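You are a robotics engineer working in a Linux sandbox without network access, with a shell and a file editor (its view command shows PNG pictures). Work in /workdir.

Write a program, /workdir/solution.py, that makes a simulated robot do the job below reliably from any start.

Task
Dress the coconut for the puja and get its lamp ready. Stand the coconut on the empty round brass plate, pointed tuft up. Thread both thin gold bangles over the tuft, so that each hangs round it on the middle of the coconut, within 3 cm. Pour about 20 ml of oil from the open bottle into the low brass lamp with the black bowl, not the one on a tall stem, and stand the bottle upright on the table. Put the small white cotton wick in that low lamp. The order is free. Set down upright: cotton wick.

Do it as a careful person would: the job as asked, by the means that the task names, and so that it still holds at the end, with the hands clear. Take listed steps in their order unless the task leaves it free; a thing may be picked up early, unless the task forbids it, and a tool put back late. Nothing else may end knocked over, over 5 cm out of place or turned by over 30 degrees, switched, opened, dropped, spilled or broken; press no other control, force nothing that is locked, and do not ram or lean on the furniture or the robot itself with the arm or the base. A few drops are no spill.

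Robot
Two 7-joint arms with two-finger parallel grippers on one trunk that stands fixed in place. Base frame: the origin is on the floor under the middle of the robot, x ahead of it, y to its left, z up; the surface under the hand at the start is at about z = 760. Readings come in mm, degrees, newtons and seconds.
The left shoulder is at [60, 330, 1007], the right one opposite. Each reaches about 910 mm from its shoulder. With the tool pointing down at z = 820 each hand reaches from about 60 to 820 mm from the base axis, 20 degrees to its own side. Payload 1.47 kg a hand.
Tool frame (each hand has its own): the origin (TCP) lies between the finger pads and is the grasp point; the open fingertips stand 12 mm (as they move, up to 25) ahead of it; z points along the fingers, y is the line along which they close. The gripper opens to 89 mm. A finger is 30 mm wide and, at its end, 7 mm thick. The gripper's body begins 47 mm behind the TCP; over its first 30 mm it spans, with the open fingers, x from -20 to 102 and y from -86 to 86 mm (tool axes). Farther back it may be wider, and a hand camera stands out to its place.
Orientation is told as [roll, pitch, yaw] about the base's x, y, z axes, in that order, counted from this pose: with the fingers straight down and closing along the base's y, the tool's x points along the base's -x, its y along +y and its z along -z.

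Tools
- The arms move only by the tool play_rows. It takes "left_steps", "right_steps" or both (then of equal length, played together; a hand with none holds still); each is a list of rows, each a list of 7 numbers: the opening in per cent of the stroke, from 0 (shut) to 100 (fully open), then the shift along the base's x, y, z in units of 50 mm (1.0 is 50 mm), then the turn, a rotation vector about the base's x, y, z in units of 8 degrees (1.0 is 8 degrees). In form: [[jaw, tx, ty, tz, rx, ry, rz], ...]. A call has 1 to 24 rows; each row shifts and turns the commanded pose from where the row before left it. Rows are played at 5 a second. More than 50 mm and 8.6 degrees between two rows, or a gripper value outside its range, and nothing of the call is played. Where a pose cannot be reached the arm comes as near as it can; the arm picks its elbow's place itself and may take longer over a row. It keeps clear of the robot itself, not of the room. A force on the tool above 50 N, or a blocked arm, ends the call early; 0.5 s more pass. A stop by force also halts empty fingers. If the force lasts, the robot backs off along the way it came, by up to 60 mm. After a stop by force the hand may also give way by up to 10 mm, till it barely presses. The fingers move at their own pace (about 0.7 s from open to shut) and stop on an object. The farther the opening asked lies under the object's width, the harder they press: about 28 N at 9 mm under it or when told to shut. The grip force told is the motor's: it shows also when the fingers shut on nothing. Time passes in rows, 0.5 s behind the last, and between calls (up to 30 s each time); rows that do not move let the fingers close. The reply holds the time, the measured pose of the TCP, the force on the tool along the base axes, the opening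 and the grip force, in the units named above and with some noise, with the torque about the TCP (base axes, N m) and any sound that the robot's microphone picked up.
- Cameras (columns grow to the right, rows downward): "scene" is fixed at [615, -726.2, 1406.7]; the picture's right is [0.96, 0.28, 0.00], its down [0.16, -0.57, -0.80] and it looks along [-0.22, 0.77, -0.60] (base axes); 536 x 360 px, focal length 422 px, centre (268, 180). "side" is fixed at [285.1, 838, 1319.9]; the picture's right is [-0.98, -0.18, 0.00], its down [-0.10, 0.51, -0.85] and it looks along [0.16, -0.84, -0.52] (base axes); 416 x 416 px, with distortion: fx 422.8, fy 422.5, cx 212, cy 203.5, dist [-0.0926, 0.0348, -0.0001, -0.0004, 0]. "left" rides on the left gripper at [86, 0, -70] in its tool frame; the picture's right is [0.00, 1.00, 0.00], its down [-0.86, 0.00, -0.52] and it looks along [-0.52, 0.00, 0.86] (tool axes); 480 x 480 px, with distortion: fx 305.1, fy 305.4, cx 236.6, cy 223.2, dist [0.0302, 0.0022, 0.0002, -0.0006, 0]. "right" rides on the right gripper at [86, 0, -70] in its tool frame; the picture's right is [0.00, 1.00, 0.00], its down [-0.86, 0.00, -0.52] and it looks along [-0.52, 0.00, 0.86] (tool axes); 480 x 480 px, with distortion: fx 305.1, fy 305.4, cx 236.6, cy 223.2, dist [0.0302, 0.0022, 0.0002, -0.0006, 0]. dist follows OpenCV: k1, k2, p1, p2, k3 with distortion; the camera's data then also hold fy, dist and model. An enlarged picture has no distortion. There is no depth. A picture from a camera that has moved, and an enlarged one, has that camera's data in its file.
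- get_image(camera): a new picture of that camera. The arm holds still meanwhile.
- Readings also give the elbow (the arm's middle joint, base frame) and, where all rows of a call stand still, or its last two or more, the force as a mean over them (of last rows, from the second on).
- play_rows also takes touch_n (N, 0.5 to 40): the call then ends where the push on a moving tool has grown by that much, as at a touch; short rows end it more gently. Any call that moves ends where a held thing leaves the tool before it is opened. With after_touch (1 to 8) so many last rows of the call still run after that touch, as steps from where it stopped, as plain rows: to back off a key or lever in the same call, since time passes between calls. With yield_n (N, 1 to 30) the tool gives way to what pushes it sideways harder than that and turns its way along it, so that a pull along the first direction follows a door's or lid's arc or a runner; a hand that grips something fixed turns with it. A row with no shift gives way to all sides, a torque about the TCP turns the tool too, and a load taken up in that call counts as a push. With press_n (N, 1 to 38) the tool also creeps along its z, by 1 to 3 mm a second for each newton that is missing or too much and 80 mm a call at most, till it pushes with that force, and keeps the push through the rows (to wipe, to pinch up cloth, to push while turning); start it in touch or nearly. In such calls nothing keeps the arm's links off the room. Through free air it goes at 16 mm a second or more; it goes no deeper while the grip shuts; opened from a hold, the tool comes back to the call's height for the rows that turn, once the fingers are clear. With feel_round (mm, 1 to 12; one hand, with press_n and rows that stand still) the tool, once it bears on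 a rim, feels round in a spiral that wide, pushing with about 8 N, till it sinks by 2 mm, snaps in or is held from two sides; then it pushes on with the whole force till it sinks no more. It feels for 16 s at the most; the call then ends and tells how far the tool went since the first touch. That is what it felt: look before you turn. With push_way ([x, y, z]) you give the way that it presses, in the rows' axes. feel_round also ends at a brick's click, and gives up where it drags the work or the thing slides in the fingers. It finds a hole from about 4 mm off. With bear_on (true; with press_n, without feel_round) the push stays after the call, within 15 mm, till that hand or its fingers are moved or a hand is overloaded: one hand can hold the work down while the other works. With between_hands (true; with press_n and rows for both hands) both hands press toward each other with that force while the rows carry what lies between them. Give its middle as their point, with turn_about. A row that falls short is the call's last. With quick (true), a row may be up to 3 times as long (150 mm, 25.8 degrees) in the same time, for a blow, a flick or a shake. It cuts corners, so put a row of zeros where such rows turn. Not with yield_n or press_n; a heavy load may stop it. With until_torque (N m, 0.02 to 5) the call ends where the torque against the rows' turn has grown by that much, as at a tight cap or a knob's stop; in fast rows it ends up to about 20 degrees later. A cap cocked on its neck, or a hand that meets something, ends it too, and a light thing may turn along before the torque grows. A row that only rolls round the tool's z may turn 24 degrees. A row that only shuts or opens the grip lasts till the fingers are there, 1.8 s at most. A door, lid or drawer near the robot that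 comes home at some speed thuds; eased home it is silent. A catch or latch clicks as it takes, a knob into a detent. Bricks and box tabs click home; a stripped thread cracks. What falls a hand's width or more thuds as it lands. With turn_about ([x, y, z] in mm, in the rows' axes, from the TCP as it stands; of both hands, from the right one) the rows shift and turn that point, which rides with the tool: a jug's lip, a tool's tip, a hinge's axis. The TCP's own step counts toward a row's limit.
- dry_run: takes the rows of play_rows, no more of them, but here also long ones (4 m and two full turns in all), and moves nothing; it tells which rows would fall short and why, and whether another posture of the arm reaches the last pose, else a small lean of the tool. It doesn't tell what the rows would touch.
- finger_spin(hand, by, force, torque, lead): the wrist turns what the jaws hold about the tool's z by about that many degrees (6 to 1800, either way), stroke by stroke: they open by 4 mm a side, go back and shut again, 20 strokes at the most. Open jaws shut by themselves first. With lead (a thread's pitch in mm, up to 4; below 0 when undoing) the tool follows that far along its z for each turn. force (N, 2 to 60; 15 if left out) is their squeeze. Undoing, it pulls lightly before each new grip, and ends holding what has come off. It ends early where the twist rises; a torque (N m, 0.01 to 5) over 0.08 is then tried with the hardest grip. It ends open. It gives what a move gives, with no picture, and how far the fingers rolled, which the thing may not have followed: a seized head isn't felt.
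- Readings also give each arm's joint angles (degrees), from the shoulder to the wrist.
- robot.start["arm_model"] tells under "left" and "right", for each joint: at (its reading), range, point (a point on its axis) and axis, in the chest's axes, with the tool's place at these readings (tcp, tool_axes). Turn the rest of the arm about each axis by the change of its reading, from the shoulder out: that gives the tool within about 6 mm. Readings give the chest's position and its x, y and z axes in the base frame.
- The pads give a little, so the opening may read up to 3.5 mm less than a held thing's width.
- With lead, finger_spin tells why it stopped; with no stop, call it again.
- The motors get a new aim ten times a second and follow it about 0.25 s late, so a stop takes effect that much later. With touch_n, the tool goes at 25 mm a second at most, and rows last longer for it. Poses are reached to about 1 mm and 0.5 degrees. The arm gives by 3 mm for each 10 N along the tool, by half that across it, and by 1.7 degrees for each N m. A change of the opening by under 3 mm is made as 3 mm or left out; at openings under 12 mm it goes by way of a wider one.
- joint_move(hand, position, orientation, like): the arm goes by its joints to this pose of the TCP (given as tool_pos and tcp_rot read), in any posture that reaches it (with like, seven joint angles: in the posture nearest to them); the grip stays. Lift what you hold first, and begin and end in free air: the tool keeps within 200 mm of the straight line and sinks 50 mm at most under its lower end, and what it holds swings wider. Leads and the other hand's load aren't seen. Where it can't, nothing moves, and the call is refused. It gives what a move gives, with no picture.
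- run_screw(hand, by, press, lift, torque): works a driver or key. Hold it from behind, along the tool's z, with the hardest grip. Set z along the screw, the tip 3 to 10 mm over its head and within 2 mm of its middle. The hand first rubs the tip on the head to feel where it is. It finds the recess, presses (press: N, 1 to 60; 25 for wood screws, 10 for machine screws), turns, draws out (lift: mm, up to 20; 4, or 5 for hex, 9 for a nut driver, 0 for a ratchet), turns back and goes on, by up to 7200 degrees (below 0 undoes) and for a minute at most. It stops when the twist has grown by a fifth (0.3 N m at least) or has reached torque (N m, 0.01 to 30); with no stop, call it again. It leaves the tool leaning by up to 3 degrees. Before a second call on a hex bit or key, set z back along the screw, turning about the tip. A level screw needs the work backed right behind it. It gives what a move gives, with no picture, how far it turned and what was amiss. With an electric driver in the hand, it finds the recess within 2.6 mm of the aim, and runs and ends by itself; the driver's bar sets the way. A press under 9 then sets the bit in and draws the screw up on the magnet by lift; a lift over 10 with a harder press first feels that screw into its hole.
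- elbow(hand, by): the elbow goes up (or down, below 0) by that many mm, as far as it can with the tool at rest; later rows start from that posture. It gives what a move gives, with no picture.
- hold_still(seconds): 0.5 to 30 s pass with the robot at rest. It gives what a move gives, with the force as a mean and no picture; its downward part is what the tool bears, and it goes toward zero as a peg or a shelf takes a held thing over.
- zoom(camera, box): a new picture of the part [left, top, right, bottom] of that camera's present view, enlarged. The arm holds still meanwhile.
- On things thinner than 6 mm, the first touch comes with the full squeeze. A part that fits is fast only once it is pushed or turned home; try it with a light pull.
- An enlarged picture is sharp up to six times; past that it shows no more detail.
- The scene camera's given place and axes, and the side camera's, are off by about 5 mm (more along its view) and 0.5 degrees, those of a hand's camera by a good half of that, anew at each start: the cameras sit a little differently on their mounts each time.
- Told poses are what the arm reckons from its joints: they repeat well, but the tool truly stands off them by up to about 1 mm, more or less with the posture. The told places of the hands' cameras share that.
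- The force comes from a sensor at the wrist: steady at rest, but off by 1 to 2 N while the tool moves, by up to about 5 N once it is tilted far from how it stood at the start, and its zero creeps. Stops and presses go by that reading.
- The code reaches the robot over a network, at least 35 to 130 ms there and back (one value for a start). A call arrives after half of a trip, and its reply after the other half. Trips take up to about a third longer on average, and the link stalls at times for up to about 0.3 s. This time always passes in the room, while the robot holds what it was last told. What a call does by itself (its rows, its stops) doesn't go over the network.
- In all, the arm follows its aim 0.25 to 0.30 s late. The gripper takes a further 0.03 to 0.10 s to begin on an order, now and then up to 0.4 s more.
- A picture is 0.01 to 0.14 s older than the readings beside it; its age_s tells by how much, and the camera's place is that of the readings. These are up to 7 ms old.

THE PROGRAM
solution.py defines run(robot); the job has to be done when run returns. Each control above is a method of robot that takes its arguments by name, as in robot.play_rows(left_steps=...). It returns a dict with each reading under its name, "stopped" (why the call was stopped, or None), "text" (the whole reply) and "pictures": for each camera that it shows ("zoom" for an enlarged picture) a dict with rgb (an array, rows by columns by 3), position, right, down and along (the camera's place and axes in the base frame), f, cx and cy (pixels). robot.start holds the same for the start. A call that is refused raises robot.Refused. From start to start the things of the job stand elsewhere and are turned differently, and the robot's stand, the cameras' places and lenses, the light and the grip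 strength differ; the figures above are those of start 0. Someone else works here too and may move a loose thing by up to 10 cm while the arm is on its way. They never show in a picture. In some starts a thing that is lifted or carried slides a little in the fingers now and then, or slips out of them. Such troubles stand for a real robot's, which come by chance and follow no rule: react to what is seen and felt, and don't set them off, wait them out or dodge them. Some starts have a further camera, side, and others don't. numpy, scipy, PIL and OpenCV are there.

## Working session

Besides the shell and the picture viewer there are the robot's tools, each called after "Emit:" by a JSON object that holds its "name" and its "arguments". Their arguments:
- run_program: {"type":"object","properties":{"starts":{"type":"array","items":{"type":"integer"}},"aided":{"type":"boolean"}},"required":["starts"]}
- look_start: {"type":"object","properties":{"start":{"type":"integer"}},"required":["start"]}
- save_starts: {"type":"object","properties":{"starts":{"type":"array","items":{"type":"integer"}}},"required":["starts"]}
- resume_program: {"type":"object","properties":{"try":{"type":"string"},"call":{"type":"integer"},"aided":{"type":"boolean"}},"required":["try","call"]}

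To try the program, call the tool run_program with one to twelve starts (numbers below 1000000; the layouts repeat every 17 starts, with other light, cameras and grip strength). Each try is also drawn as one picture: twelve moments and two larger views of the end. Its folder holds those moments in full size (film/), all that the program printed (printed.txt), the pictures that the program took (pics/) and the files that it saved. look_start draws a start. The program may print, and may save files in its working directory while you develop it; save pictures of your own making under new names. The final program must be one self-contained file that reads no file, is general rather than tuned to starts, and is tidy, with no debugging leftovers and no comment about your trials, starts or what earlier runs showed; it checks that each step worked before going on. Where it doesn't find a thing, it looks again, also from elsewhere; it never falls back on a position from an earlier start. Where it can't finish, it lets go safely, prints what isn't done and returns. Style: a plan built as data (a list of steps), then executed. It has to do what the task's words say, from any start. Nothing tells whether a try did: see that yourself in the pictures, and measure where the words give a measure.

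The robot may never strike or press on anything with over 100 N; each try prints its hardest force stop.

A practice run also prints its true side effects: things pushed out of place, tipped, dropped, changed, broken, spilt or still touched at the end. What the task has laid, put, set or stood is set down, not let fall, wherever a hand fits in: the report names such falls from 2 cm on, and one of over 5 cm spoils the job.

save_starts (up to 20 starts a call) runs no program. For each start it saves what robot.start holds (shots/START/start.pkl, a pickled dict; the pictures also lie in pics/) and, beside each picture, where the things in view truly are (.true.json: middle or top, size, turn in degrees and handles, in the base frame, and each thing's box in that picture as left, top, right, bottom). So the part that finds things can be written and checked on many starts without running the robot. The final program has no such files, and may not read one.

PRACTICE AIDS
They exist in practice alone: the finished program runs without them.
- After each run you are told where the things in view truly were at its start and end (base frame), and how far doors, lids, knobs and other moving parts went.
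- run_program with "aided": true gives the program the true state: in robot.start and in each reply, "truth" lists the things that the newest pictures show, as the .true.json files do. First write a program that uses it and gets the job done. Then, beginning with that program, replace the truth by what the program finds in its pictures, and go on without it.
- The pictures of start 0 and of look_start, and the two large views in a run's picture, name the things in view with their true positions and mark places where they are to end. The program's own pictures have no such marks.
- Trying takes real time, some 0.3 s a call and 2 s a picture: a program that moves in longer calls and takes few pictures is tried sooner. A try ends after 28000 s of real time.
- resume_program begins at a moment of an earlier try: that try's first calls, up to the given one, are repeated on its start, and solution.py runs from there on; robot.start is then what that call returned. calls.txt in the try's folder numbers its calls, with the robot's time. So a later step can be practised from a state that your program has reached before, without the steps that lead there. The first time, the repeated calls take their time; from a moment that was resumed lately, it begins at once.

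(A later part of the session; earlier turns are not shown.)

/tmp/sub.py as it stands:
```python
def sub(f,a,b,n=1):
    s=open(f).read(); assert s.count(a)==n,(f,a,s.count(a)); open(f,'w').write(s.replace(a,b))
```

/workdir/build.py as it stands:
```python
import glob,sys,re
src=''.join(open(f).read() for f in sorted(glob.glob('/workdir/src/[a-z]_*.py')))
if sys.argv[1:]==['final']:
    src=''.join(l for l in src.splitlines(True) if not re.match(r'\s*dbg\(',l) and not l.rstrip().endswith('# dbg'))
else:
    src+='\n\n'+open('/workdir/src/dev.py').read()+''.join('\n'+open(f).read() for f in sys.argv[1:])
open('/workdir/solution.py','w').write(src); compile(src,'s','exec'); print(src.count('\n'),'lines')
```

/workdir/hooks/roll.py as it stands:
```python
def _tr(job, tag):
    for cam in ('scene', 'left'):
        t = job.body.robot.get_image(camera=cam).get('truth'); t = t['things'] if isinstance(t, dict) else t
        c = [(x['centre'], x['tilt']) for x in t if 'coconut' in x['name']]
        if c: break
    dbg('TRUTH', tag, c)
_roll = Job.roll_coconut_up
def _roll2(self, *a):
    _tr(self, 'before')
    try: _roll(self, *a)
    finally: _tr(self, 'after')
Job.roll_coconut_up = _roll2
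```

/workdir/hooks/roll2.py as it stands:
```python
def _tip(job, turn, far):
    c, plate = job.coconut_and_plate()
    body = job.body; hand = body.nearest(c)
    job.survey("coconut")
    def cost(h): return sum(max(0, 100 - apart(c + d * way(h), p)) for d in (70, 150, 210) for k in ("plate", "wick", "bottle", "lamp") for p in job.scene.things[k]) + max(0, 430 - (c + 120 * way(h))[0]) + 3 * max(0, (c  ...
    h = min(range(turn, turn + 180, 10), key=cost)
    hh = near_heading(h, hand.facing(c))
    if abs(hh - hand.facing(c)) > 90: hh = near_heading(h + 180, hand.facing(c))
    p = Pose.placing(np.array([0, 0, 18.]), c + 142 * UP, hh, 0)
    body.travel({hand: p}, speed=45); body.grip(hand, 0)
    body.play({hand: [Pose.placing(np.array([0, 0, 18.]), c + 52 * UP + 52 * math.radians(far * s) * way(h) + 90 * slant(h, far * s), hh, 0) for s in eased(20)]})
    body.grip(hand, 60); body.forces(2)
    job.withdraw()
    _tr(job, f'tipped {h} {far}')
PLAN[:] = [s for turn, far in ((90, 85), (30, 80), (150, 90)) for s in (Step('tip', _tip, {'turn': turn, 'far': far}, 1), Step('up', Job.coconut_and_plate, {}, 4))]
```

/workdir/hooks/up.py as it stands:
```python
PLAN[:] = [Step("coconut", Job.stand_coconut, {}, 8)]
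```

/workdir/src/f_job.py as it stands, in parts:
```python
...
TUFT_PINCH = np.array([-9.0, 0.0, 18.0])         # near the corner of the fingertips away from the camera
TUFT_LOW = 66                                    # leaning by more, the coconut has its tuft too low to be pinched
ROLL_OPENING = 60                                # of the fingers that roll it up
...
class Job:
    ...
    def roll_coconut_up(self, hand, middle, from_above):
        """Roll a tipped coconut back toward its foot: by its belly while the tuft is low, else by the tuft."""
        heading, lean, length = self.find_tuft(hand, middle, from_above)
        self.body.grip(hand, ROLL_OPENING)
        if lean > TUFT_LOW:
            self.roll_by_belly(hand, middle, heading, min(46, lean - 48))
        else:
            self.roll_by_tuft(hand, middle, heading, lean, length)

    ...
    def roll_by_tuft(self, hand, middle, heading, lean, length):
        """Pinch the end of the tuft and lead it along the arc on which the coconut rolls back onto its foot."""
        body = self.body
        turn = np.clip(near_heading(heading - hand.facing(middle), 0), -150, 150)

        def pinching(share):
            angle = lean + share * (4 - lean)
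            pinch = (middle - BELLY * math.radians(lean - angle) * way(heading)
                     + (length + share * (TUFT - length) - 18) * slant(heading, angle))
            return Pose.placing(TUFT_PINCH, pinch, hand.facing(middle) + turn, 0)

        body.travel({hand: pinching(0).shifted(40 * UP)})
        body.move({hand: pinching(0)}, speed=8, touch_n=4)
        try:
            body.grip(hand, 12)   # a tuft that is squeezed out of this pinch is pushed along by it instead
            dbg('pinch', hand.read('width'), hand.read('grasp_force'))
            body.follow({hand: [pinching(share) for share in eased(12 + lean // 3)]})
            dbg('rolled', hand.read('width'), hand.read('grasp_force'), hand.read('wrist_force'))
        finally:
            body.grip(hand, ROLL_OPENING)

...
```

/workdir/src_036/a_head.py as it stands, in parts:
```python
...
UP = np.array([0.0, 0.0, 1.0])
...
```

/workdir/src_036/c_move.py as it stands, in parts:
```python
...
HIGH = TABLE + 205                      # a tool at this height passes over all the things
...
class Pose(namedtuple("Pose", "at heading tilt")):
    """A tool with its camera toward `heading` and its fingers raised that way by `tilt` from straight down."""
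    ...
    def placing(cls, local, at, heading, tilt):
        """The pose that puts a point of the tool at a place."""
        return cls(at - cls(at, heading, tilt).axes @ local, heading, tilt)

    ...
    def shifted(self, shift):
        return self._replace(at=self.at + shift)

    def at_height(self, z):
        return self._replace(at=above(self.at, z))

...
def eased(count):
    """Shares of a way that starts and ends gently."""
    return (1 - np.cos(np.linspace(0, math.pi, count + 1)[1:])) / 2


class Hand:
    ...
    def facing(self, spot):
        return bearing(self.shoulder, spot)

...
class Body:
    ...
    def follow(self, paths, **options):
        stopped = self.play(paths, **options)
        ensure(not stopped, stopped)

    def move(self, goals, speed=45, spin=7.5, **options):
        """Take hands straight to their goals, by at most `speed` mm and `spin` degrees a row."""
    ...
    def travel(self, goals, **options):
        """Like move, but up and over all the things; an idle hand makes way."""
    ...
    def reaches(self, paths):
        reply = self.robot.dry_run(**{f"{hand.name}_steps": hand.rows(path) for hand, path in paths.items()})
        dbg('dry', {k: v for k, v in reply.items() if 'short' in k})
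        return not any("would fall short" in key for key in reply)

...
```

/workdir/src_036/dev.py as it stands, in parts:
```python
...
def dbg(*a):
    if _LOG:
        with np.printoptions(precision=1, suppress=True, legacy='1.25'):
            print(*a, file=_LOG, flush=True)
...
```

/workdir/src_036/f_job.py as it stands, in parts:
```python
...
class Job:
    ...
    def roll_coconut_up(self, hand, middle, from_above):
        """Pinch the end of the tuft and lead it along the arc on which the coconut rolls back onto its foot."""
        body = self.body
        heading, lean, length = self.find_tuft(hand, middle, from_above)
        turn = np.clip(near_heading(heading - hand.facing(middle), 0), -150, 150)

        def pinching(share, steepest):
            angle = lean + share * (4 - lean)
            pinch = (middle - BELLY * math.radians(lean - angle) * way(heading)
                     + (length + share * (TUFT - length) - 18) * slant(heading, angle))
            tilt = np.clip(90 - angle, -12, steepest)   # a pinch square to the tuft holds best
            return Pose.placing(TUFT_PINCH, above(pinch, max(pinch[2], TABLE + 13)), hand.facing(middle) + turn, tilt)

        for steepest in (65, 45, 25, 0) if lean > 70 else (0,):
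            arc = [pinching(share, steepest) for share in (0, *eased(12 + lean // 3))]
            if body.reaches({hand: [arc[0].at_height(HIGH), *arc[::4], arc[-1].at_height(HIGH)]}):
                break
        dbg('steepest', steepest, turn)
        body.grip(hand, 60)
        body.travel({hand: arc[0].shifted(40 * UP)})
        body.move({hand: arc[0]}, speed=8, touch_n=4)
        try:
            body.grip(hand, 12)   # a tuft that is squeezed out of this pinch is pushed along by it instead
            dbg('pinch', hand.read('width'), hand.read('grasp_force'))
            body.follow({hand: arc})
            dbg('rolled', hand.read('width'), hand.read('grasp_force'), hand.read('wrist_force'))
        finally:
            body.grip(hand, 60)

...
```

Emit:
{"name": "resume_program", "arguments": {"try": "035_start122", "call": 19, "aided": true}}

```text
start 122: the program ran to its end; ended at 300 s after 173 calls; force stops 0; side effects: coconut tipped; picture: runs/039_start122/film.png
truly, at the start (base frame, mm): coconut middle [560.0, 274.0, 838.0], turned -3.0 degrees; brass flower plate middle [485.0, 7.0, 769.0], turned 33.0 degrees; gold bangle middle [433.0, 361.0, 762.0], turned 129.0 degrees; gold bangle middle [408.0, -211.0, 762.0], turned 148.0 degrees; lamp oil bottle middle [470.0, -475.0, 834.0], turned 141.0 degrees; low brass lamp middle [445.0, -353.0, 781.0], turned -7.0 degrees; puja table top [770.0, 50.0, 760.0], turned -90.0 degrees; cotton wick middle [545.0, 381.0, 774.0], turned 141.0 degrees; kubera lamp top [446.0, -347.0, 782.0], turned -7.0 degrees; oil bottle cap middle [650.0, -370.0, 767.0], turned -90.0 degrees
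truly, at the end (base frame, mm): coconut middle [527.0, 268.0, 817.0], turned 153.0 degrees; brass flower plate middle [485.0, 7.0, 769.0], turned 33.0 degrees; gold bangle middle [433.0, 361.0, 762.0], turned 129.0 degrees; gold bangle middle [408.0, -211.0, 762.0], turned 148.0 degrees; lamp oil bottle middle [470.0, -475.0, 834.0], turned 141.0 degrees; low brass lamp middle [445.0, -353.0, 781.0], turned -7.0 degrees; puja table top [770.0, 50.0, 760.0], turned -90.0 degrees; cotton wick middle [532.0, 403.0, 774.0], turned 155.0 degrees; kubera lamp top [446.0, -347.0, 782.0], turned -7.0 degrees
truly, parts that move: rubber key tag turns from 0 (shut) to 100 (open) degrees: -0 at the start, -0 to -0 on the way, -0 at the end; large split ring turns from 0 (shut) to 110 (open) degrees: -0 at the start, -0 to -0 on the way, -0 at the end; medallion turns from 0 (shut) to 100 (open) degrees: 0 at the start, 0 to 0 on the way, 0 at the end; left table drawer slides from 0 (shut) to 260 (open) mm: 0 at the start, 0 to 0 on the way, 0 at the end; cash box lock turns from 0 (shut) to 90 (open) degrees: 0 at the start, 0 to 0 on the way, 0 at the end; cash box lid turns from 0 (shut) to 105 (open) degrees: -0 at the start, -0 to -0 on the way, -0 at the end
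coconut: the coconut had tipped over, and was rolled back
coconut: the coconut had tipped over, and was rolled back
coconut: the coconut had tipped over, and was rolled back
coconut: the coconut had tipped over, and was rolled back
coconut: the coconut had tipped over, and was rolled back
coconut: the coconut had tipped over, and was rolled back
coconut: the coconut had tipped over, and was rolled back
coconut: the coconut had tipped over, and was rolled back
Not done: coconut
```

```bash
cd /workdir; grep -E -A1 "^(belly)" runs/039_start122/log.txt | cut -c1-250| head -12;  grep -E "^(tuft|pinch|rolled|belly|TRUTH|SETBACK|confirm coco)" runs/039_start122/log.txt | cut -c1-130; grep -B3 "^belly" runs/039_start122/log.txt | head -4 | cut -c1-250
```

```text
belly [ -0.9  -1.2 -14.1]
    #17 t62.2 24 l [518.8, 323.3, 876.6] F [0.3, 0.1, 6.4] w 60.8 J [-60, 10, 62, 127, -12, 49, 24]
--
belly [  1.7  -0.8 -12.6]
    #39 t94.2 24 l [506.1, 315.5, 878.7] F [0.1, 3.4, 6.3] w 60.8 J [-58, 4, 60, 130, -6, 48, 19]
--
belly [  0.8   0.1 -11.3]
    #61 t126.2 24 l [511.2, 351.1, 875.6] F [-0.1, 1.4, 8.4] w 61.2 J [-54, 6, 52, 129, -6, 48, 10]
--
belly [  0.3  -0.2 -14.5]
    #82 t158.2 24 l [503.3, 365.6, 877.2] F [1.3, -0.3, 7.0] w 61.2 J [-53, 3, 48, 131, -2, 47, -1]
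--
confirm coconut [580.5 339.  760. ] [Sighting(score=0.8578203320503235, at=array([577. , 338.5, 760. ]))]
TRUTH before [([594.0, 345.0, 802.0], 120)]
tuft 2.7 94 14 116
belly [ -0.9  -1.2 -14.1]
TRUTH after [([557.0, 335.0, 819.0], 76)]
SETBACK coconut the coconut had tipped over, and was rolled back
confirm coconut [541.5 321.  760. ] [Sighting(score=0.7308428287506104, at=array([542. , 322.5, 760. ]))]
TRUTH before [([561.0, 328.0, 817.0], 78)]
tuft 3.0 104 12 78
belly [  1.7  -0.8 -12.6]
TRUTH after [([534.0, 324.0, 828.0], 58)]
SETBACK coconut the coconut had tipped over, and was rolled back
confirm coconut [573. 360. 760.] [Sighting(score=0.8551925420761108, at=array([569.5, 358.5, 760. ]))]
TRUTH before [([587.0, 362.0, 803.0], 120)]
tuft 2.72 96 8 114
belly [  0.8   0.1 -11.3]
TRUTH after [([549.0, 355.0, 819.0], 76)]
SETBACK coconut the coconut had tipped over, and was rolled back
confirm coconut [561. 369. 760.] [Sighting(score=0.8118317723274231, at=array([561.5, 368.5, 760. ]))]
TRUTH before [([580.0, 370.0, 804.0], 110)]
tuft 2.98 102 2 108
belly [  0.3  -0.2 -14.5]
TRUTH after [([538.0, 368.0, 825.0], 66)]
SETBACK coconut the coconut had tipped over, and was rolled back
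confirm coconut [564. 300. 760.] [Sighting(score=0.7873576879501343, at=array([565.5, 301. , 760. ]))]
TRUTH before [([584.0, 311.0, 804.0], 102)]
tuft 2.95 110 24 106
belly [  0.2   0.  -16.2]
TRUTH after [([543.0, 298.0, 821.0], 71)]
SETBACK coconut the coconut had tipped over, and was rolled back
confirm coconut [529.5 292.5 760. ] [Sighting(score=0.7256205081939697, at=array([529.5, 293.5, 760. ]))]
TRUTH before [([543.0, 309.0, 817.0], 78)]
tuft 3.0 102 40 74
belly [ -0.2  -0.7 -13.4]
TRUTH after [([523.0, 301.0, 817.0], 77)]
SETBACK coconut the coconut had tipped over, and was rolled back
confirm coconut [520.5 277.5 760. ] [Sighting(score=0.7168430089950562, at=array([519.5, 278. , 760. ]))]
TRUTH before [([526.0, 300.0, 817.0], 78)]
tuft 2.89 104 68 78
belly [ -0.2  -0.5 -13.4]
TRUTH after [([512.0, 278.0, 822.0], 70)]
SETBACK coconut the coconut had tipped over, and was rolled back
confirm coconut [538.5 286.5 760. ] [Sighting(score=0.7686384916305542, at=array([537.5, 287.5, 760. ]))]
TRUTH before [([530.0, 310.0, 804.0], 102)]
tuft 3.0 106 104 104
belly [  0.1   0.6 -15.7]
TRUTH after [([534.0, 269.0, 819.0], 75)]
SETBACK coconut the coconut had tipped over, and was rolled back
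    #14 t52.8 7 l [590.9, 341.4, 965.2] F [0.4, -0.3, 0.4] w 60.1 J [-52, 20, 58, 102, -18, 68, 26]
    #15 t54.4 5 l [590.9, 341.5, 889.1] F [0.0, -0.2, 0.5] w 60.1 J [-50, 26, 54, 109, -25, 58, 30]
    #16 t56.8 14 l [590.8, 341.0, 875.3] F [0.0, -0.1, 0.9] w 60.1 J [-49, 27, 53, 110, -26, 56, 31] STOP stopped in row 9 (left hand): the force on the tool changed by as much as was asked; the commanded pose now li
belly [ -0.9  -1.2 -14.1]
```

```bash
cd /workdir; python3 - <<'E'
import sys,re; sys.path.insert(0,'v')
from sub import sub
f='src/f_job.py'
sub(f,'''min(46, lean - 48))''','''min(46, lean - 70))''')
sub(f,'TUFT_LOW = 66 ','TUFT_LOW = 84 ')
sub(f,'''        def pinching(share):
''','''        def pinching(share, steepest):
''')
sub(f,'''            return Pose.placing(TUFT_PINCH, pinch, hand.facing(middle) + turn, 0)

        body.travel({hand: pinching(0).shifted(40 * UP)})
        body.move({hand: pinching(0)}, speed=8, touch_n=4)
''','''            tilt = min(90 - angle, steepest)   # a pinch square to the tuft holds best
            return Pose.placing(TUFT_PINCH, pinch, hand.facing(middle) + turn, tilt)

        for steepest in (65, 45, 25, 0) if lean > 70 else (0,):
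            arc = [pinching(share, steepest) for share in (0, *eased(12 + lean // 3))]
            if body.reaches({hand: [arc[0].at_height(HIGH), *arc[::4], arc[-1].at_height(HIGH)]}):
                break
        dbg('steepest', steepest, turn)
        body.travel({hand: arc[0].shifted(40 * UP)})
        body.move({hand: arc[0]}, speed=8, touch_n=4)
''')
sub(f,'''            body.follow({hand: [pinching(share) for share in eased(12 + lean // 3)]})
''','''            body.follow({hand: arc})
''')
E
python3 build.py hooks/roll.py hooks/up.py
```

```text
1335 lines
```

Emit:
{"name": "resume_program", "arguments": {"try": "035_start122", "call": 19, "aided": true}}

```text
start 122: the program ran to its end; ended at 197 s after 108 calls; force stops 0; side effects: none; picture: runs/040_start122/film.png
truly, at the start (base frame, mm): coconut middle [560.0, 274.0, 838.0], turned -3.0 degrees; brass flower plate middle [485.0, 7.0, 769.0], turned 33.0 degrees; gold bangle middle [433.0, 361.0, 762.0], turned 129.0 degrees; gold bangle middle [408.0, -211.0, 762.0], turned 148.0 degrees; lamp oil bottle middle [470.0, -475.0, 834.0], turned 141.0 degrees; low brass lamp middle [445.0, -353.0, 781.0], turned -7.0 degrees; puja table top [770.0, 50.0, 760.0], turned -90.0 degrees; cotton wick middle [545.0, 381.0, 774.0], turned 141.0 degrees; kubera lamp top [446.0, -347.0, 782.0], turned -7.0 degrees; oil bottle cap middle [650.0, -370.0, 767.0], turned -90.0 degrees
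truly, at the end (base frame, mm): coconut middle [486.0, 6.0, 842.0], turned 7.0 degrees; brass flower plate middle [485.0, 7.0, 769.0], turned 33.0 degrees; gold bangle middle [433.0, 361.0, 762.0], turned 129.0 degrees; gold bangle middle [408.0, -211.0, 762.0], turned 148.0 degrees; lamp oil bottle middle [470.0, -475.0, 834.0], turned 141.0 degrees; low brass lamp middle [445.0, -353.0, 781.0], turned -7.0 degrees; puja table top [770.0, 50.0, 760.0], turned -90.0 degrees; cotton wick middle [545.0, 382.0, 774.0], turned 141.0 degrees; kubera lamp top [446.0, -347.0, 782.0], turned -7.0 degrees; rubber key tag middle [761.0, 47.0, 783.0], turned to -0.0 degrees (shut 0.0, open 100.0); large split ring middle [776.0, 32.0, 769.0], turned to -0.0 degrees (shut 0.0, open 110.0); dimple key middle [783.0, 68.0, 768.0], turned -5.0 degrees; copper puja dish middle [800.0, 50.0, 778.0], turned -90.0 degrees; brass lever key middle [800.0, 29.0, 773.0], turned 72.0 degrees; medallion middle [811.0, 19.0, 769.0], turned to 0.0 degrees (shut 0.0, open 100.0); fleece cloth middle [814.0, 41.0, 762.0], its own corners [[652.0, 291.0, 762.0], [656.0, -192.0, 764.0], [973.0, -202.0, 763.0], [969.0, 281.0, 763.0]], 100% lying open
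truly, parts that move: rubber key tag turns from 0 (shut) to 100 (open) degrees: -0 at the start, -0 to -0 on the way, -0 at the end; large split ring turns from 0 (shut) to 110 (open) degrees: -0 at the start, -0 to -0 on the way, -0 at the end; medallion turns from 0 (shut) to 100 (open) degrees: 0 at the start, 0 to 0 on the way, 0 at the end; left table drawer slides from 0 (shut) to 260 (open) mm: 0 at the start, 0 to 0 on the way, 0 at the end; cash box lock turns from 0 (shut) to 90 (open) degrees: 0 at the start, 0 to 0 on the way, 0 at the end; cash box lid turns from 0 (shut) to 105 (open) degrees: -0 at the start, -0 to -0 on the way, -0 at the end
coconut: the coconut had tipped over, and was rolled back
coconut: the coconut had tipped over, and was rolled back
All steps are done.
```

```bash
cd /workdir; grep -E "^(tuft|pinch|rolled|belly|steep|TRUTH|SETBACK)" runs/040_start122/log.txt | cut -c1-130
```

```text
TRUTH before [([594.0, 345.0, 802.0], 120)]
tuft 2.68 100 16 120
belly [ -0.6  -1.  -14.5]
TRUTH after [([558.0, 330.0, 818.0], 76)]
SETBACK coconut the coconut had tipped over, and was rolled back
TRUTH before [([560.0, 329.0, 817.0], 78)]
tuft 3.0 104 12 80
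steepest 65 12.891459897151305
pinch 24.8 28.1
rolled 22.7 27.3 [-1.   2.4 14. ]
TRUTH after [([450.0, 302.0, 838.0], 1)]
SETBACK coconut the coconut had tipped over, and was rolled back
```

```bash
cd /workdir; sed -i 's/Job.coconut_and_plate, {}, 4/Job.coconut_and_plate, {}, 6/; s/((90, 85), (30, 80), (150, 90))/((90, 95), (30, 100), (150, 100))/' hooks/roll2.py; python3 build.py hooks/roll.py hooks/roll2.py
```

```text
1349 lines
```

Emit:
{"name": "run_program", "arguments": {"starts": [31,48,46,44,125,126,133,134], "aided": true}}

```text
start 31: the program ran to its end; ended at 731 s after 454 calls; force stops 0; side effects: coconut tipped; petal plate was pushed out of place; picture: runs/041_start31/film.png
truly, at the start (base frame, mm): coconut middle [528.0, 364.0, 838.0], turned 90.0 degrees; brass flower plate middle [487.0, -9.0, 769.0], turned -180.0 degrees; gold bangle middle [346.0, 172.0, 762.0], turned 40.0 degrees; gold bangle middle [404.0, -273.0, 762.0], turned -125.0 degrees; lamp oil bottle middle [509.0, -377.0, 834.0], turned 79.0 degrees; low brass lamp middle [523.0, -246.0, 781.0], turned -83.0 degrees; puja table top [720.0, 0.0, 760.0], turned -90.0 degrees; cotton wick middle [390.0, 291.0, 774.0], turned 9.0 degrees; kubera lamp top [529.0, -245.0, 782.0], turned -83.0 degrees
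truly, at the end (base frame, mm): coconut middle [608.0, 415.0, 804.0], turned -93.0 degrees; brass flower plate middle [487.0, -9.0, 769.0], turned -180.0 degrees; gold bangle middle [346.0, 172.0, 762.0], turned 40.0 degrees; gold bangle middle [404.0, -273.0, 762.0], turned -125.0 degrees; lamp oil bottle middle [509.0, -377.0, 834.0], turned 79.0 degrees; low brass lamp middle [523.0, -246.0, 781.0], turned -83.0 degrees; puja table top [720.0, 0.0, 760.0], turned -90.0 degrees; cotton wick middle [390.0, 291.0, 774.0], turned 9.0 degrees; kubera lamp top [529.0, -245.0, 782.0], turned -83.0 degrees; oil bottle cap middle [600.0, -420.0, 767.0], turned -90.0 degrees
truly, parts that move: rubber key tag turns from 0 (shut) to 100 (open) degrees: -0 at the start, -0 to -0 on the way, -0 at the end; large split ring turns from 0 (shut) to 110 (open) degrees: -0 at the start, -0 to -0 on the way, -0 at the end; medallion turns from 0 (shut) to 100 (open) degrees: 0 at the start, 0 to 0 on the way, 0 at the end; cash box lock turns from 0 (shut) to 90 (open) degrees: 0 at the start, 0 to 0 on the way, -0 at the end; cash box lid turns from 0 (shut) to 105 (open) degrees: -0 at the start, -0 to -0 on the way, -0 at the end; locker door turns from 0 (shut) to 120 (open) degrees: 0 at the start, 0 to 0 on the way, 0 at the end
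up: the coconut had tipped over, and was rolled back
up: the coconut had tipped over, and was rolled back
up: the coconut had tipped over, and was rolled back
up: the coconut had tipped over, and was rolled back
up: the coconut had tipped over, and was rolled back
up: the coconut had tipped over, and was rolled back
tip: the coconut had tipped over, and was rolled back
up: the coconut had tipped over, and was rolled back
up: the coconut had tipped over, and was rolled back
up: the coconut had tipped over, and was rolled back
up: the coconut had tipped over, and was rolled back
up: the coconut had tipped over, and was rolled back
up: the coconut had tipped over, and was rolled back
tip: the coconut had tipped over, and was rolled back
up: the coconut had tipped over, and was rolled back
up: the coconut had tipped over, and was rolled back
up: the coconut had tipped over, and was rolled back
up: the coconut had tipped over, and was rolled back
up: the coconut had tipped over, and was rolled back
up: the coconut had tipped over, and was rolled back
Not done: up; tip; up; tip; up

start 48: the program ran to its end; ended at 748 s after 444 calls; force stops 0; side effects: coconut tipped; picture: runs/041_start48/film.png
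truly, at the start (base frame, mm): coconut middle [528.0, 364.0, 838.0], turned 90.0 degrees; brass flower plate middle [487.0, -9.0, 769.0], turned 180.0 degrees; gold bangle middle [346.0, 172.0, 762.0], turned 40.0 degrees; gold bangle middle [404.0, -273.0, 762.0], turned -125.0 degrees; lamp oil bottle middle [509.0, -377.0, 834.0], turned 79.0 degrees; low brass lamp middle [523.0, -246.0, 781.0], turned -83.0 degrees; puja table top [720.0, 0.0, 760.0], turned -90.0 degrees; cotton wick middle [390.0, 291.0, 774.0], turned 8.0 degrees; kubera lamp top [529.0, -245.0, 782.0], turned -83.0 degrees; rose petal middle [649.0, 347.0, 766.0], turned 66.0 degrees; rose petal middle [677.0, 310.0, 766.0], turned 96.0 degrees; rose petal middle [673.0, 335.0, 766.0], turned -100.0 degrees; rose petal middle [671.0, 369.0, 766.0], turned -108.0 degrees; rose petal middle [704.0, 301.0, 766.0], turned -33.0 degrees; rose petal middle [702.0, 336.0, 766.0], turned -172.0 degrees; rose petal middle [710.0, 317.0, 766.0], turned 142.0 degrees
truly, at the end (base frame, mm): coconut middle [504.0, 397.0, 804.0], turned 66.0 degrees; brass flower plate middle [487.0, -9.0, 769.0], turned 180.0 degrees; gold bangle middle [346.0, 172.0, 762.0], turned 40.0 degrees; gold bangle middle [404.0, -273.0, 762.0], turned -125.0 degrees; lamp oil bottle middle [509.0, -377.0, 834.0], turned 79.0 degrees; low brass lamp middle [523.0, -246.0, 781.0], turned -83.0 degrees; puja table top [720.0, 0.0, 760.0], turned -90.0 degrees; cotton wick middle [390.0, 291.0, 774.0], turned 8.0 degrees; kubera lamp top [529.0, -245.0, 782.0], turned -83.0 degrees; cash box lock middle [652.0, 555.0, 826.0], turned to 0.0 degrees (shut 0.0, open 90.0); cash box lid middle [696.0, 555.0, 840.0], turned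 to -0.0 degrees (shut 0.0, open 105.0); rose petal middle [649.0, 347.0, 766.0], turned 66.0 degrees; rose petal middle [671.0, 369.0, 766.0], turned -108.0 degrees; cash box middle [696.0, 555.0, 790.0], turned -90.0 degrees; rose petal middle [691.0, 359.0, 769.0], turned 118.0 degrees; rose petal middle [697.0, 387.0, 765.0], turned -50.0 degrees
truly, parts that move: rubber key tag turns from 0 (shut) to 100 (open) degrees: -0 at the start, -0 to -0 on the way, -0 at the end; large split ring turns from 0 (shut) to 110 (open) degrees: -0 at the start, -0 to -0 on the way, -0 at the end; medallion turns from 0 (shut) to 100 (open) degrees: 0 at the start, 0 to 0 on the way, 0 at the end; cash box lock turns from 0 (shut) to 90 (open) degrees: 0 at the start, 0 to 0 on the way, 0 at the end; cash box lid turns from 0 (shut) to 105 (open) degrees: -0 at the start, -0 to -0 on the way, -0 at the end
up: the coconut had tipped over, and was rolled back
up: the coconut had tipped over, and was rolled back
up: the coconut had tipped over, and was rolled back
up: the coconut had tipped over, and was rolled back
up: the coconut had tipped over, and was rolled back
up: the coconut had tipped over, and was rolled back
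tip: the coconut had tipped over, and was rolled back
up: the coconut had tipped over, and was rolled back
up: the coconut had tipped over, and was rolled back
up: the coconut had tipped over, and was rolled back
up: the coconut had tipped over, and was rolled back
up: the coconut had tipped over, and was rolled back
up: the coconut had tipped over, and was rolled back
tip: the coconut had tipped over, and was rolled back
up: the coconut had tipped over, and was rolled back
up: the coconut had tipped over, and was rolled back
up: the coconut had tipped over, and was rolled back
up: the coconut had tipped over, and was rolled back
up: the coconut had tipped over, and was rolled back
up: the coconut had tipped over, and was rolled back
Not done: up; tip; up; tip; up

start 46: the program ran to its end; ended at 591 s after 365 calls; force stops 0; side effects: coconut tipped; picture: runs/041_start46/film.png
truly, at the start (base frame, mm): coconut middle [492.0, 145.0, 838.0], turned -12.0 degrees; brass flower plate middle [495.0, -20.0, 769.0], turned -90.0 degrees; gold bangle middle [363.0, 244.0, 762.0], turned 9.0 degrees; gold bangle middle [370.0, -262.0, 762.0], turned -7.0 degrees; lamp oil bottle middle [439.0, -348.0, 834.0], turned 136.0 degrees; low brass lamp middle [540.0, -179.0, 781.0], turned 66.0 degrees; puja table top [720.0, 0.0, 760.0], turned -90.0 degrees; cotton wick middle [339.0, 419.0, 774.0], turned -162.0 degrees; kubera lamp top [535.0, -177.0, 782.0], turned 66.0 degrees; oil bottle cap middle [600.0, -420.0, 767.0], turned -90.0 degrees
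truly, at the end (base frame, mm): coconut middle [551.0, 66.0, 804.0], turned 41.0 degrees; brass flower plate middle [479.0, -44.0, 769.0], turned -87.0 degrees; gold bangle middle [363.0, 244.0, 762.0], turned 9.0 degrees; gold bangle middle [370.0, -262.0, 762.0], turned -7.0 degrees; lamp oil bottle middle [439.0, -348.0, 834.0], turned 136.0 degrees; low brass lamp middle [540.0, -179.0, 781.0], turned 66.0 degrees; puja table top [720.0, 0.0, 760.0], turned -90.0 degrees; cotton wick middle [339.0, 419.0, 774.0], turned -162.0 degrees; kubera lamp top [535.0, -177.0, 782.0], turned 66.0 degrees; rubber key tag middle [711.0, -3.0, 783.0], turned to -0.0 degrees (shut 0.0, open 100.0); rose petal middle [677.0, 310.0, 766.0], turned 96.0 degrees; dimple key middle [733.0, 18.0, 768.0], turned -5.0 degrees; rose petal middle [704.0, 301.0, 766.0], turned -33.0 degrees; rose petal middle [673.0, 335.0, 766.0], turned -100.0 degrees; rose petal middle [649.0, 347.0, 766.0], turned 66.0 degrees; large split ring middle [726.0, -18.0, 769.0], turned to -0.0 degrees (shut 0.0, open 110.0)
truly, parts that move: rubber key tag turns from 0 (shut) to 100 (open) degrees: -0 at the start, -0.1 to -0 on the way, -0 at the end; large split ring turns from 0 (shut) to 110 (open) degrees: -0 at the start, -0 to -0 on the way, -0 at the end; medallion turns from 0 (shut) to 100 (open) degrees: 0 at the start, 0 to 0 on the way, 0 at the end; cash box lock turns from 0 (shut) to 90 (open) degrees: 0 at the start, 0 to 0 on the way, 0 at the end; cash box lid turns from 0 (shut) to 105 (open) degrees: -0 at the start, -0 to -0 on the way, -0 at the end
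up: the coconut had tipped over, and was rolled back
up: the coconut had tipped over, and was rolled back
up: the coconut had tipped over, and was rolled back
up: the coconut had tipped over, and was rolled back
up: the coconut had tipped over, and was rolled back
up: the coconut had tipped over, and was rolled back
up: the coconut had tipped over, and was rolled back
up: the coconut had tipped over, and was rolled back
tip: the coconut had tipped over, and was rolled back
up: the coconut had tipped over, and was rolled back
up: the coconut had tipped over, and was rolled back
up: the coconut had tipped over, and was rolled back
up: the coconut had tipped over, and was rolled back
up: the coconut had tipped over, and was rolled back
up: the coconut had tipped over, and was rolled back
Not done: up; tip; up

start 44: the program ran to its end; ended at 472 s after 295 calls; force stops 0; side effects: flower plate was pushed out of place; picture: runs/041_start44/film.png
truly, at the start (base frame, mm): coconut middle [571.0, 185.0, 838.0], turned 4.0 degrees; brass flower plate middle [545.0, -20.0, 769.0], turned -90.0 degrees; gold bangle middle [435.0, 140.0, 762.0], turned 30.0 degrees; gold bangle middle [473.0, -179.0, 762.0], turned 19.0 degrees; lamp oil bottle middle [541.0, -448.0, 834.0], turned -106.0 degrees; low brass lamp middle [561.0, -342.0, 781.0], turned 151.0 degrees; puja table top [770.0, 0.0, 760.0], turned -90.0 degrees; cotton wick middle [499.0, 328.0, 774.0], turned 13.0 degrees; kubera lamp top [558.0, -347.0, 782.0], turned 151.0 degrees; rose petal middle [699.0, 347.0, 766.0], turned 66.0 degrees
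truly, at the end (base frame, mm): coconut middle [571.0, -9.0, 840.0], turned -115.0 degrees; brass flower plate middle [585.0, -137.0, 769.0], turned -99.0 degrees; gold bangle middle [432.0, 142.0, 762.0], turned 31.0 degrees; gold bangle middle [473.0, -179.0, 762.0], turned 19.0 degrees; lamp oil bottle middle [541.0, -448.0, 834.0], turned -106.0 degrees; low brass lamp middle [561.0, -342.0, 781.0], turned 151.0 degrees; puja table top [770.0, 0.0, 760.0], turned -90.0 degrees; cotton wick middle [499.0, 328.0, 774.0], turned 13.0 degrees; kubera lamp top [558.0, -347.0, 782.0], turned 151.0 degrees
truly, parts that move: rubber key tag turns from 0 (shut) to 100 (open) degrees: -0 at the start, -0.1 to -0 on the way, -0.1 at the end; large split ring turns from 0 (shut) to 110 (open) degrees: -0 at the start, -0 to -0 on the way, -0 at the end; medallion turns from 0 (shut) to 100 (open) degrees: 0 at the start, 0 to 0 on the way, 0 at the end; cash box lock turns from 0 (shut) to 90 (open) degrees: 0 at the start, 0 to 0 on the way, 0 at the end; cash box lid turns from 0 (shut) to 105 (open) degrees: -0 at the start, -0 to -0 on the way, -0 at the end
up: the coconut had tipped over, and was rolled back
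up: the coconut had tipped over, and was rolled back
up: the coconut had tipped over, and was rolled back
up: stopped in row 22 (left hand): the held thing left the tool; the commanded pose is now the measured one
up: the coconut had tipped over, and was rolled back
up: the coconut had tipped over, and was rolled back
up: the coconut had tipped over, and was rolled back
up: the coconut had tipped over, and was rolled back
up: stopped in row 17 (left hand): the held thing left the tool; the commanded pose is now the measured one
Not done: up

start 125: the program ran to its end; ended at 671 s after 428 calls; force stops 0; side effects: coconut tipped; picture: runs/041_start125/film.png
truly, at the start (base frame, mm): coconut middle [580.0, 200.0, 838.0], turned -90.0 degrees; brass flower plate middle [545.0, 30.0, 769.0], turned -90.0 degrees; gold bangle middle [440.0, 211.0, 762.0], turned -8.0 degrees; gold bangle middle [421.0, -221.0, 762.0], turned -96.0 degrees; lamp oil bottle middle [431.0, -437.0, 834.0], turned 156.0 degrees; low brass lamp middle [534.0, -165.0, 781.0], turned -167.0 degrees; puja table top [770.0, 50.0, 760.0], turned -90.0 degrees; cotton wick middle [538.0, 370.0, 774.0], turned -144.0 degrees; kubera lamp top [535.0, -171.0, 782.0], turned -167.0 degrees
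truly, at the end (base frame, mm): coconut middle [617.0, 158.0, 809.0], turned 112.0 degrees; brass flower plate middle [542.0, 27.0, 769.0], turned -90.0 degrees; gold bangle middle [440.0, 211.0, 762.0], turned -8.0 degrees; gold bangle middle [421.0, -221.0, 762.0], turned -96.0 degrees; lamp oil bottle middle [431.0, -437.0, 834.0], turned 156.0 degrees; low brass lamp middle [534.0, -165.0, 781.0], turned -167.0 degrees; puja table top [770.0, 50.0, 760.0], turned -90.0 degrees; cotton wick middle [538.0, 370.0, 774.0], turned -144.0 degrees; kubera lamp top [535.0, -171.0, 782.0], turned -167.0 degrees; turmeric rice grain middle [770.0, 77.0, 768.0], turned -115.0 degrees; rubber key tag middle [761.0, 48.0, 783.0], turned to 0.2 degrees (shut 0.0, open 100.0); turmeric rice grain middle [758.0, 56.0, 768.0], turned -105.0 degrees; dimple key middle [783.0, 69.0, 768.0], turned -5.0 degrees; rose petal middle [727.0, 360.0, 766.0], turned 96.0 degrees; rose petal middle [754.0, 351.0, 766.0], turned -33.0 degrees; copper puja dish middle [800.0, 50.0, 778.0], turned -90.0 degrees
truly, parts that move: rubber key tag turns from 0 (shut) to 100 (open) degrees: -0 at the start, -0.1 to 0.2 on the way, 0.2 at the end; large split ring turns from 0 (shut) to 110 (open) degrees: -0 at the start, -0.1 to -0 on the way, -0.1 at the end; medallion turns from 0 (shut) to 100 (open) degrees: 0 at the start, 0 to 0.1 on the way, 0.1 at the end; cash box lock turns from 0 (shut) to 90 (open) degrees: 0 at the start, 0 to 0 on the way, 0 at the end; cash box lid turns from 0 (shut) to 105 (open) degrees: -0 at the start, -0 to -0 on the way, -0 at the end; medallion jump ring turns from 0 (shut) to 80 (open) degrees: -0 at the start, -0 to -0 on the way, -0 at the end; tag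 jump ring turns from 0 (shut) to 75 (open) degrees: -0.5 at the start, -0.6 to -0.5 on the way, -0.6 at the end
up: the coconut had tipped over, and was rolled back
up: the coconut had tipped over, and was rolled back
up: stopped in row 10 (left hand): the held thing left the tool; the commanded pose is now the measured one
up: the coconut had tipped over, and was rolled back
up: stopped in row 11 (left hand): the held thing left the tool; the commanded pose is now the measured one
up: stopped in row 7 (left hand): the held thing left the tool; the commanded pose is now the measured one
up: stopped in row 10 (left hand): the held thing left the tool; the commanded pose is now the measured one
up: the coconut had tipped over, and was rolled back
up: stopped in row 9 (left hand): the held thing left the tool; the commanded pose is now the measured one
up: the coconut had tipped over, and was rolled back
up: the coconut had tipped over, and was rolled back
up: the coconut had tipped over, and was rolled back
up: the coconut had tipped over, and was rolled back
up: the coconut had tipped over, and was rolled back
up: the coconut had tipped over, and was rolled back
Not done: up; up

start 126: the program ran to its end; ended at 715 s after 447 calls; force stops 0; side effects: coconut tipped; picture: runs/041_start126/film.png
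truly, at the start (base frame, mm): coconut middle [578.0, 129.0, 838.0], turned 84.0 degrees; brass flower plate middle [545.0, -70.0, 769.0], turned -90.0 degrees; gold bangle middle [428.0, 198.0, 762.0], turned 52.0 degrees; gold bangle middle [559.0, -330.0, 762.0], turned 108.0 degrees; lamp oil bottle middle [441.0, -512.0, 834.0], turned 55.0 degrees; low brass lamp middle [425.0, -350.0, 781.0], turned -39.0 degrees; puja table top [770.0, -50.0, 760.0], turned -90.0 degrees; cotton wick middle [499.0, 258.0, 774.0], turned -173.0 degrees; kubera lamp top [429.0, -345.0, 782.0], turned -39.0 degrees; cash box lock middle [702.0, 505.0, 826.0], turned to 0.0 degrees (shut 0.0, open 90.0); cash box lid middle [746.0, 505.0, 840.0], turned to -0.0 degrees (shut 0.0, open 105.0); cash box middle [745.0, 505.0, 790.0], turned -90.0 degrees
truly, at the end (base frame, mm): coconut middle [562.0, 261.0, 810.0], turned -33.0 degrees; brass flower plate middle [545.0, -70.0, 769.0], turned -90.0 degrees; gold bangle middle [415.0, 196.0, 762.0], turned 54.0 degrees; gold bangle middle [559.0, -330.0, 762.0], turned 108.0 degrees; lamp oil bottle middle [441.0, -512.0, 834.0], turned 55.0 degrees; low brass lamp middle [425.0, -350.0, 781.0], turned -39.0 degrees; puja table top [770.0, -50.0, 760.0], turned -90.0 degrees; cotton wick middle [490.0, 279.0, 774.0], turned 154.0 degrees; kubera lamp top [429.0, -345.0, 782.0], turned -39.0 degrees; rose petal middle [699.0, 297.0, 766.0], turned 66.0 degrees; rose petal middle [721.0, 319.0, 766.0], turned -108.0 degrees; rose petal middle [723.0, 285.0, 766.0], turned -100.0 degrees; rose petal middle [727.0, 260.0, 766.0], turned 96.0 degrees; rose petal middle [741.0, 309.0, 769.0], turned 118.0 degrees; steel petal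 plate middle [745.0, 295.0, 769.0], turned -90.0 degrees; rose petal middle [747.0, 321.0, 767.0], turned 14.0 degrees
truly, parts that move: cash box lock turns from 0 (shut) to 90 (open) degrees: 0 at the start, 0 to 0 on the way, 0 at the end; cash box lid turns from 0 (shut) to 105 (open) degrees: -0 at the start, -0 to -0 on the way, -0 at the end; rubber key tag turns from 0 (shut) to 100 (open) degrees: -0 at the start, -0 to -0 on the way, -0 at the end; large split ring turns from 0 (shut) to 110 (open) degrees: -0 at the start, -0 to -0 on the way, -0 at the end; medallion turns from 0 (shut) to 100 (open) degrees: 0 at the start, 0 to 0 on the way, 0 at the end
up: the coconut had tipped over, and was rolled back
up: the coconut had tipped over, and was rolled back
up: the coconut had tipped over, and was rolled back
up: the coconut had tipped over, and was rolled back
up: the coconut had tipped over, and was rolled back
up: the coconut had tipped over, and was rolled back
tip: the coconut had tipped over, and was rolled back
up: the coconut had tipped over, and was rolled back
up: the coconut had tipped over, and was rolled back
up: the coconut had tipped over, and was rolled back
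up: the coconut had tipped over, and was rolled back
up: the coconut had tipped over, and was rolled back
up: the coconut had tipped over, and was rolled back
tip: the coconut had tipped over, and was rolled back
up: the coconut had tipped over, and was rolled back
up: the coconut had tipped over, and was rolled back
up: the coconut had tipped over, and was rolled back
up: the coconut had tipped over, and was rolled back
up: the coconut had tipped over, and was rolled back
up: the coconut had tipped over, and was rolled back
Not done: up; tip; up; tip; up

start 133: the program ran to its end; ended at 649 s after 380 calls; force stops 0; side effects: none; picture: runs/041_start133/film.png
truly, at the start (base frame, mm): coconut middle [528.0, 364.0, 838.0], turned 90.0 degrees; brass flower plate middle [487.0, -9.0, 769.0], turned -180.0 degrees; gold bangle middle [346.0, 172.0, 762.0], turned 40.0 degrees; gold bangle middle [404.0, -273.0, 762.0], turned -125.0 degrees; lamp oil bottle middle [509.0, -377.0, 834.0], turned 79.0 degrees; low brass lamp middle [523.0, -246.0, 781.0], turned -83.0 degrees; puja table top [720.0, 0.0, 760.0], turned -90.0 degrees; cotton wick middle [390.0, 291.0, 774.0], turned 9.0 degrees; kubera lamp top [529.0, -245.0, 782.0], turned -83.0 degrees
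truly, at the end (base frame, mm): coconut middle [509.0, 381.0, 838.0], turned 68.0 degrees; brass flower plate middle [487.0, -9.0, 769.0], turned -180.0 degrees; gold bangle middle [346.0, 172.0, 762.0], turned 40.0 degrees; gold bangle middle [404.0, -273.0, 762.0], turned -125.0 degrees; lamp oil bottle middle [509.0, -377.0, 834.0], turned 79.0 degrees; low brass lamp middle [523.0, -246.0, 781.0], turned -83.0 degrees; puja table top [720.0, 0.0, 760.0], turned -90.0 degrees; cotton wick middle [390.0, 291.0, 774.0], turned 9.0 degrees; kubera lamp top [529.0, -245.0, 782.0], turned -83.0 degrees; rose petal middle [649.0, 347.0, 766.0], turned 66.0 degrees; cash box lock middle [652.0, 555.0, 826.0], turned to 0.0 degrees (shut 0.0, open 90.0); rose petal middle [671.0, 369.0, 766.0], turned -108.0 degrees; rose petal middle [673.0, 335.0, 766.0], turned -100.0 degrees; rose petal middle [677.0, 310.0, 766.0], turned 96.0 degrees; rose petal middle [691.0, 359.0, 769.0], turned 118.0 degrees; cash box lid middle [696.0, 555.0, 840.0], turned to -0.0 degrees (shut 0.0, open 105.0)
truly, parts that move: rubber key tag turns from 0 (shut) to 100 (open) degrees: -0 at the start, -0 to -0 on the way, -0 at the end; large split ring turns from 0 (shut) to 110 (open) degrees: -0 at the start, -0 to -0 on the way, -0 at the end; medallion turns from 0 (shut) to 100 (open) degrees: 0 at the start, 0 to 0 on the way, 0 at the end; cash box lock turns from 0 (shut) to 90 (open) degrees: 0 at the start, 0 to 0 on the way, 0 at the end; cash box lid turns from 0 (shut) to 105 (open) degrees: -0 at the start, -0 to -0 on the way, -0 at the end
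up: the coconut had tipped over, and was rolled back
up: the coconut had tipped over, and was rolled back
up: the coconut had tipped over, and was rolled back
up: the coconut had tipped over, and was rolled back
up: the coconut had tipped over, and was rolled back
up: the coconut had tipped over, and was rolled back
tip: the coconut had tipped over, and was rolled back
up: the coconut had tipped over, and was rolled back
up: the coconut had tipped over, and was rolled back
up: the coconut had tipped over, and was rolled back
up: the coconut had tipped over, and was rolled back
up: the coconut had tipped over, and was rolled back
up: the coconut had tipped over, and was rolled back
tip: the coconut had tipped over, and was rolled back
up: the coconut had tipped over, and was rolled back
up: the coconut had tipped over, and was rolled back
Not done: up; tip; up; tip

start 134: the program ran to its end; ended at 725 s after 443 calls; force stops 0; side effects: none; picture: runs/041_start134/film.png
truly, at the start (base frame, mm): coconut middle [523.0, 276.0, 838.0], turned -83.0 degrees; brass flower plate middle [495.0, 30.0, 769.0], turned -90.0 degrees; gold bangle middle [383.0, 308.0, 762.0], turned 152.0 degrees; gold bangle middle [554.0, -186.0, 762.0], turned 8.0 degrees; lamp oil bottle middle [675.0, -369.0, 834.0], turned 0.0 degrees; low brass lamp middle [390.0, -239.0, 781.0], turned -66.0 degrees; puja table top [720.0, 50.0, 760.0], turned -90.0 degrees; cotton wick middle [373.0, 446.0, 774.0], turned 140.0 degrees; kubera lamp top [395.0, -237.0, 782.0], turned -66.0 degrees
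truly, at the end (base frame, mm): coconut middle [754.0, 201.0, 843.0], turned 40.0 degrees; brass flower plate middle [495.0, 30.0, 769.0], turned -90.0 degrees; gold bangle middle [383.0, 308.0, 762.0], turned 152.0 degrees; gold bangle middle [554.0, -186.0, 762.0], turned 8.0 degrees; lamp oil bottle middle [675.0, -369.0, 834.0], turned 0.0 degrees; low brass lamp middle [390.0, -239.0, 781.0], turned -66.0 degrees; puja table top [720.0, 50.0, 760.0], turned -90.0 degrees; cotton wick middle [373.0, 446.0, 774.0], turned 140.0 degrees; kubera lamp top [395.0, -237.0, 782.0], turned -66.0 degrees; oil bottle cap middle [600.0, -370.0, 767.0], turned -90.0 degrees
truly, parts that move: rubber key tag turns from 0 (shut) to 100 (open) degrees: -0 at the start, -0.1 to 0.5 on the way, 0.5 at the end; large split ring turns from 0 (shut) to 110 (open) degrees: -0 at the start, -0.1 to -0 on the way, -0.1 at the end; medallion turns from 0 (shut) to 100 (open) degrees: 0 at the start, 0 to 0.2 on the way, 0.2 at the end; cash box lock turns from 0 (shut) to 90 (open) degrees: 0 at the start, 0 to 0 on the way, -0 at the end; cash box lid turns from 0 (shut) to 105 (open) degrees: -0 at the start, -0 to -0 on the way, -0 at the end
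up: the coconut had tipped over, and was rolled back
up: the coconut had tipped over, and was rolled back
up: the coconut had tipped over, and was rolled back
up: stopped in row 11 (left hand): the held thing left the tool; the commanded pose is now the measured one
up: the coconut had tipped over, and was rolled back
up: the coconut had tipped over, and was rolled back
up: the coconut had tipped over, and was rolled back
up: the coconut had tipped over, and was rolled back
up: the coconut had tipped over, and was rolled back
up: the coconut had tipped over, and was rolled back
tip: the coconut had tipped over, and was rolled back
up: the coconut had tipped over, and was rolled back
up: the coconut had tipped over, and was rolled back
up: the coconut had tipped over, and was rolled back
up: the coconut had tipped over, and was rolled back
up: stopped in row 23 (left hand): the held thing left the tool; the commanded pose is now the measured one
up: the coconut had tipped over, and was rolled back
Not done: up; tip; up
```

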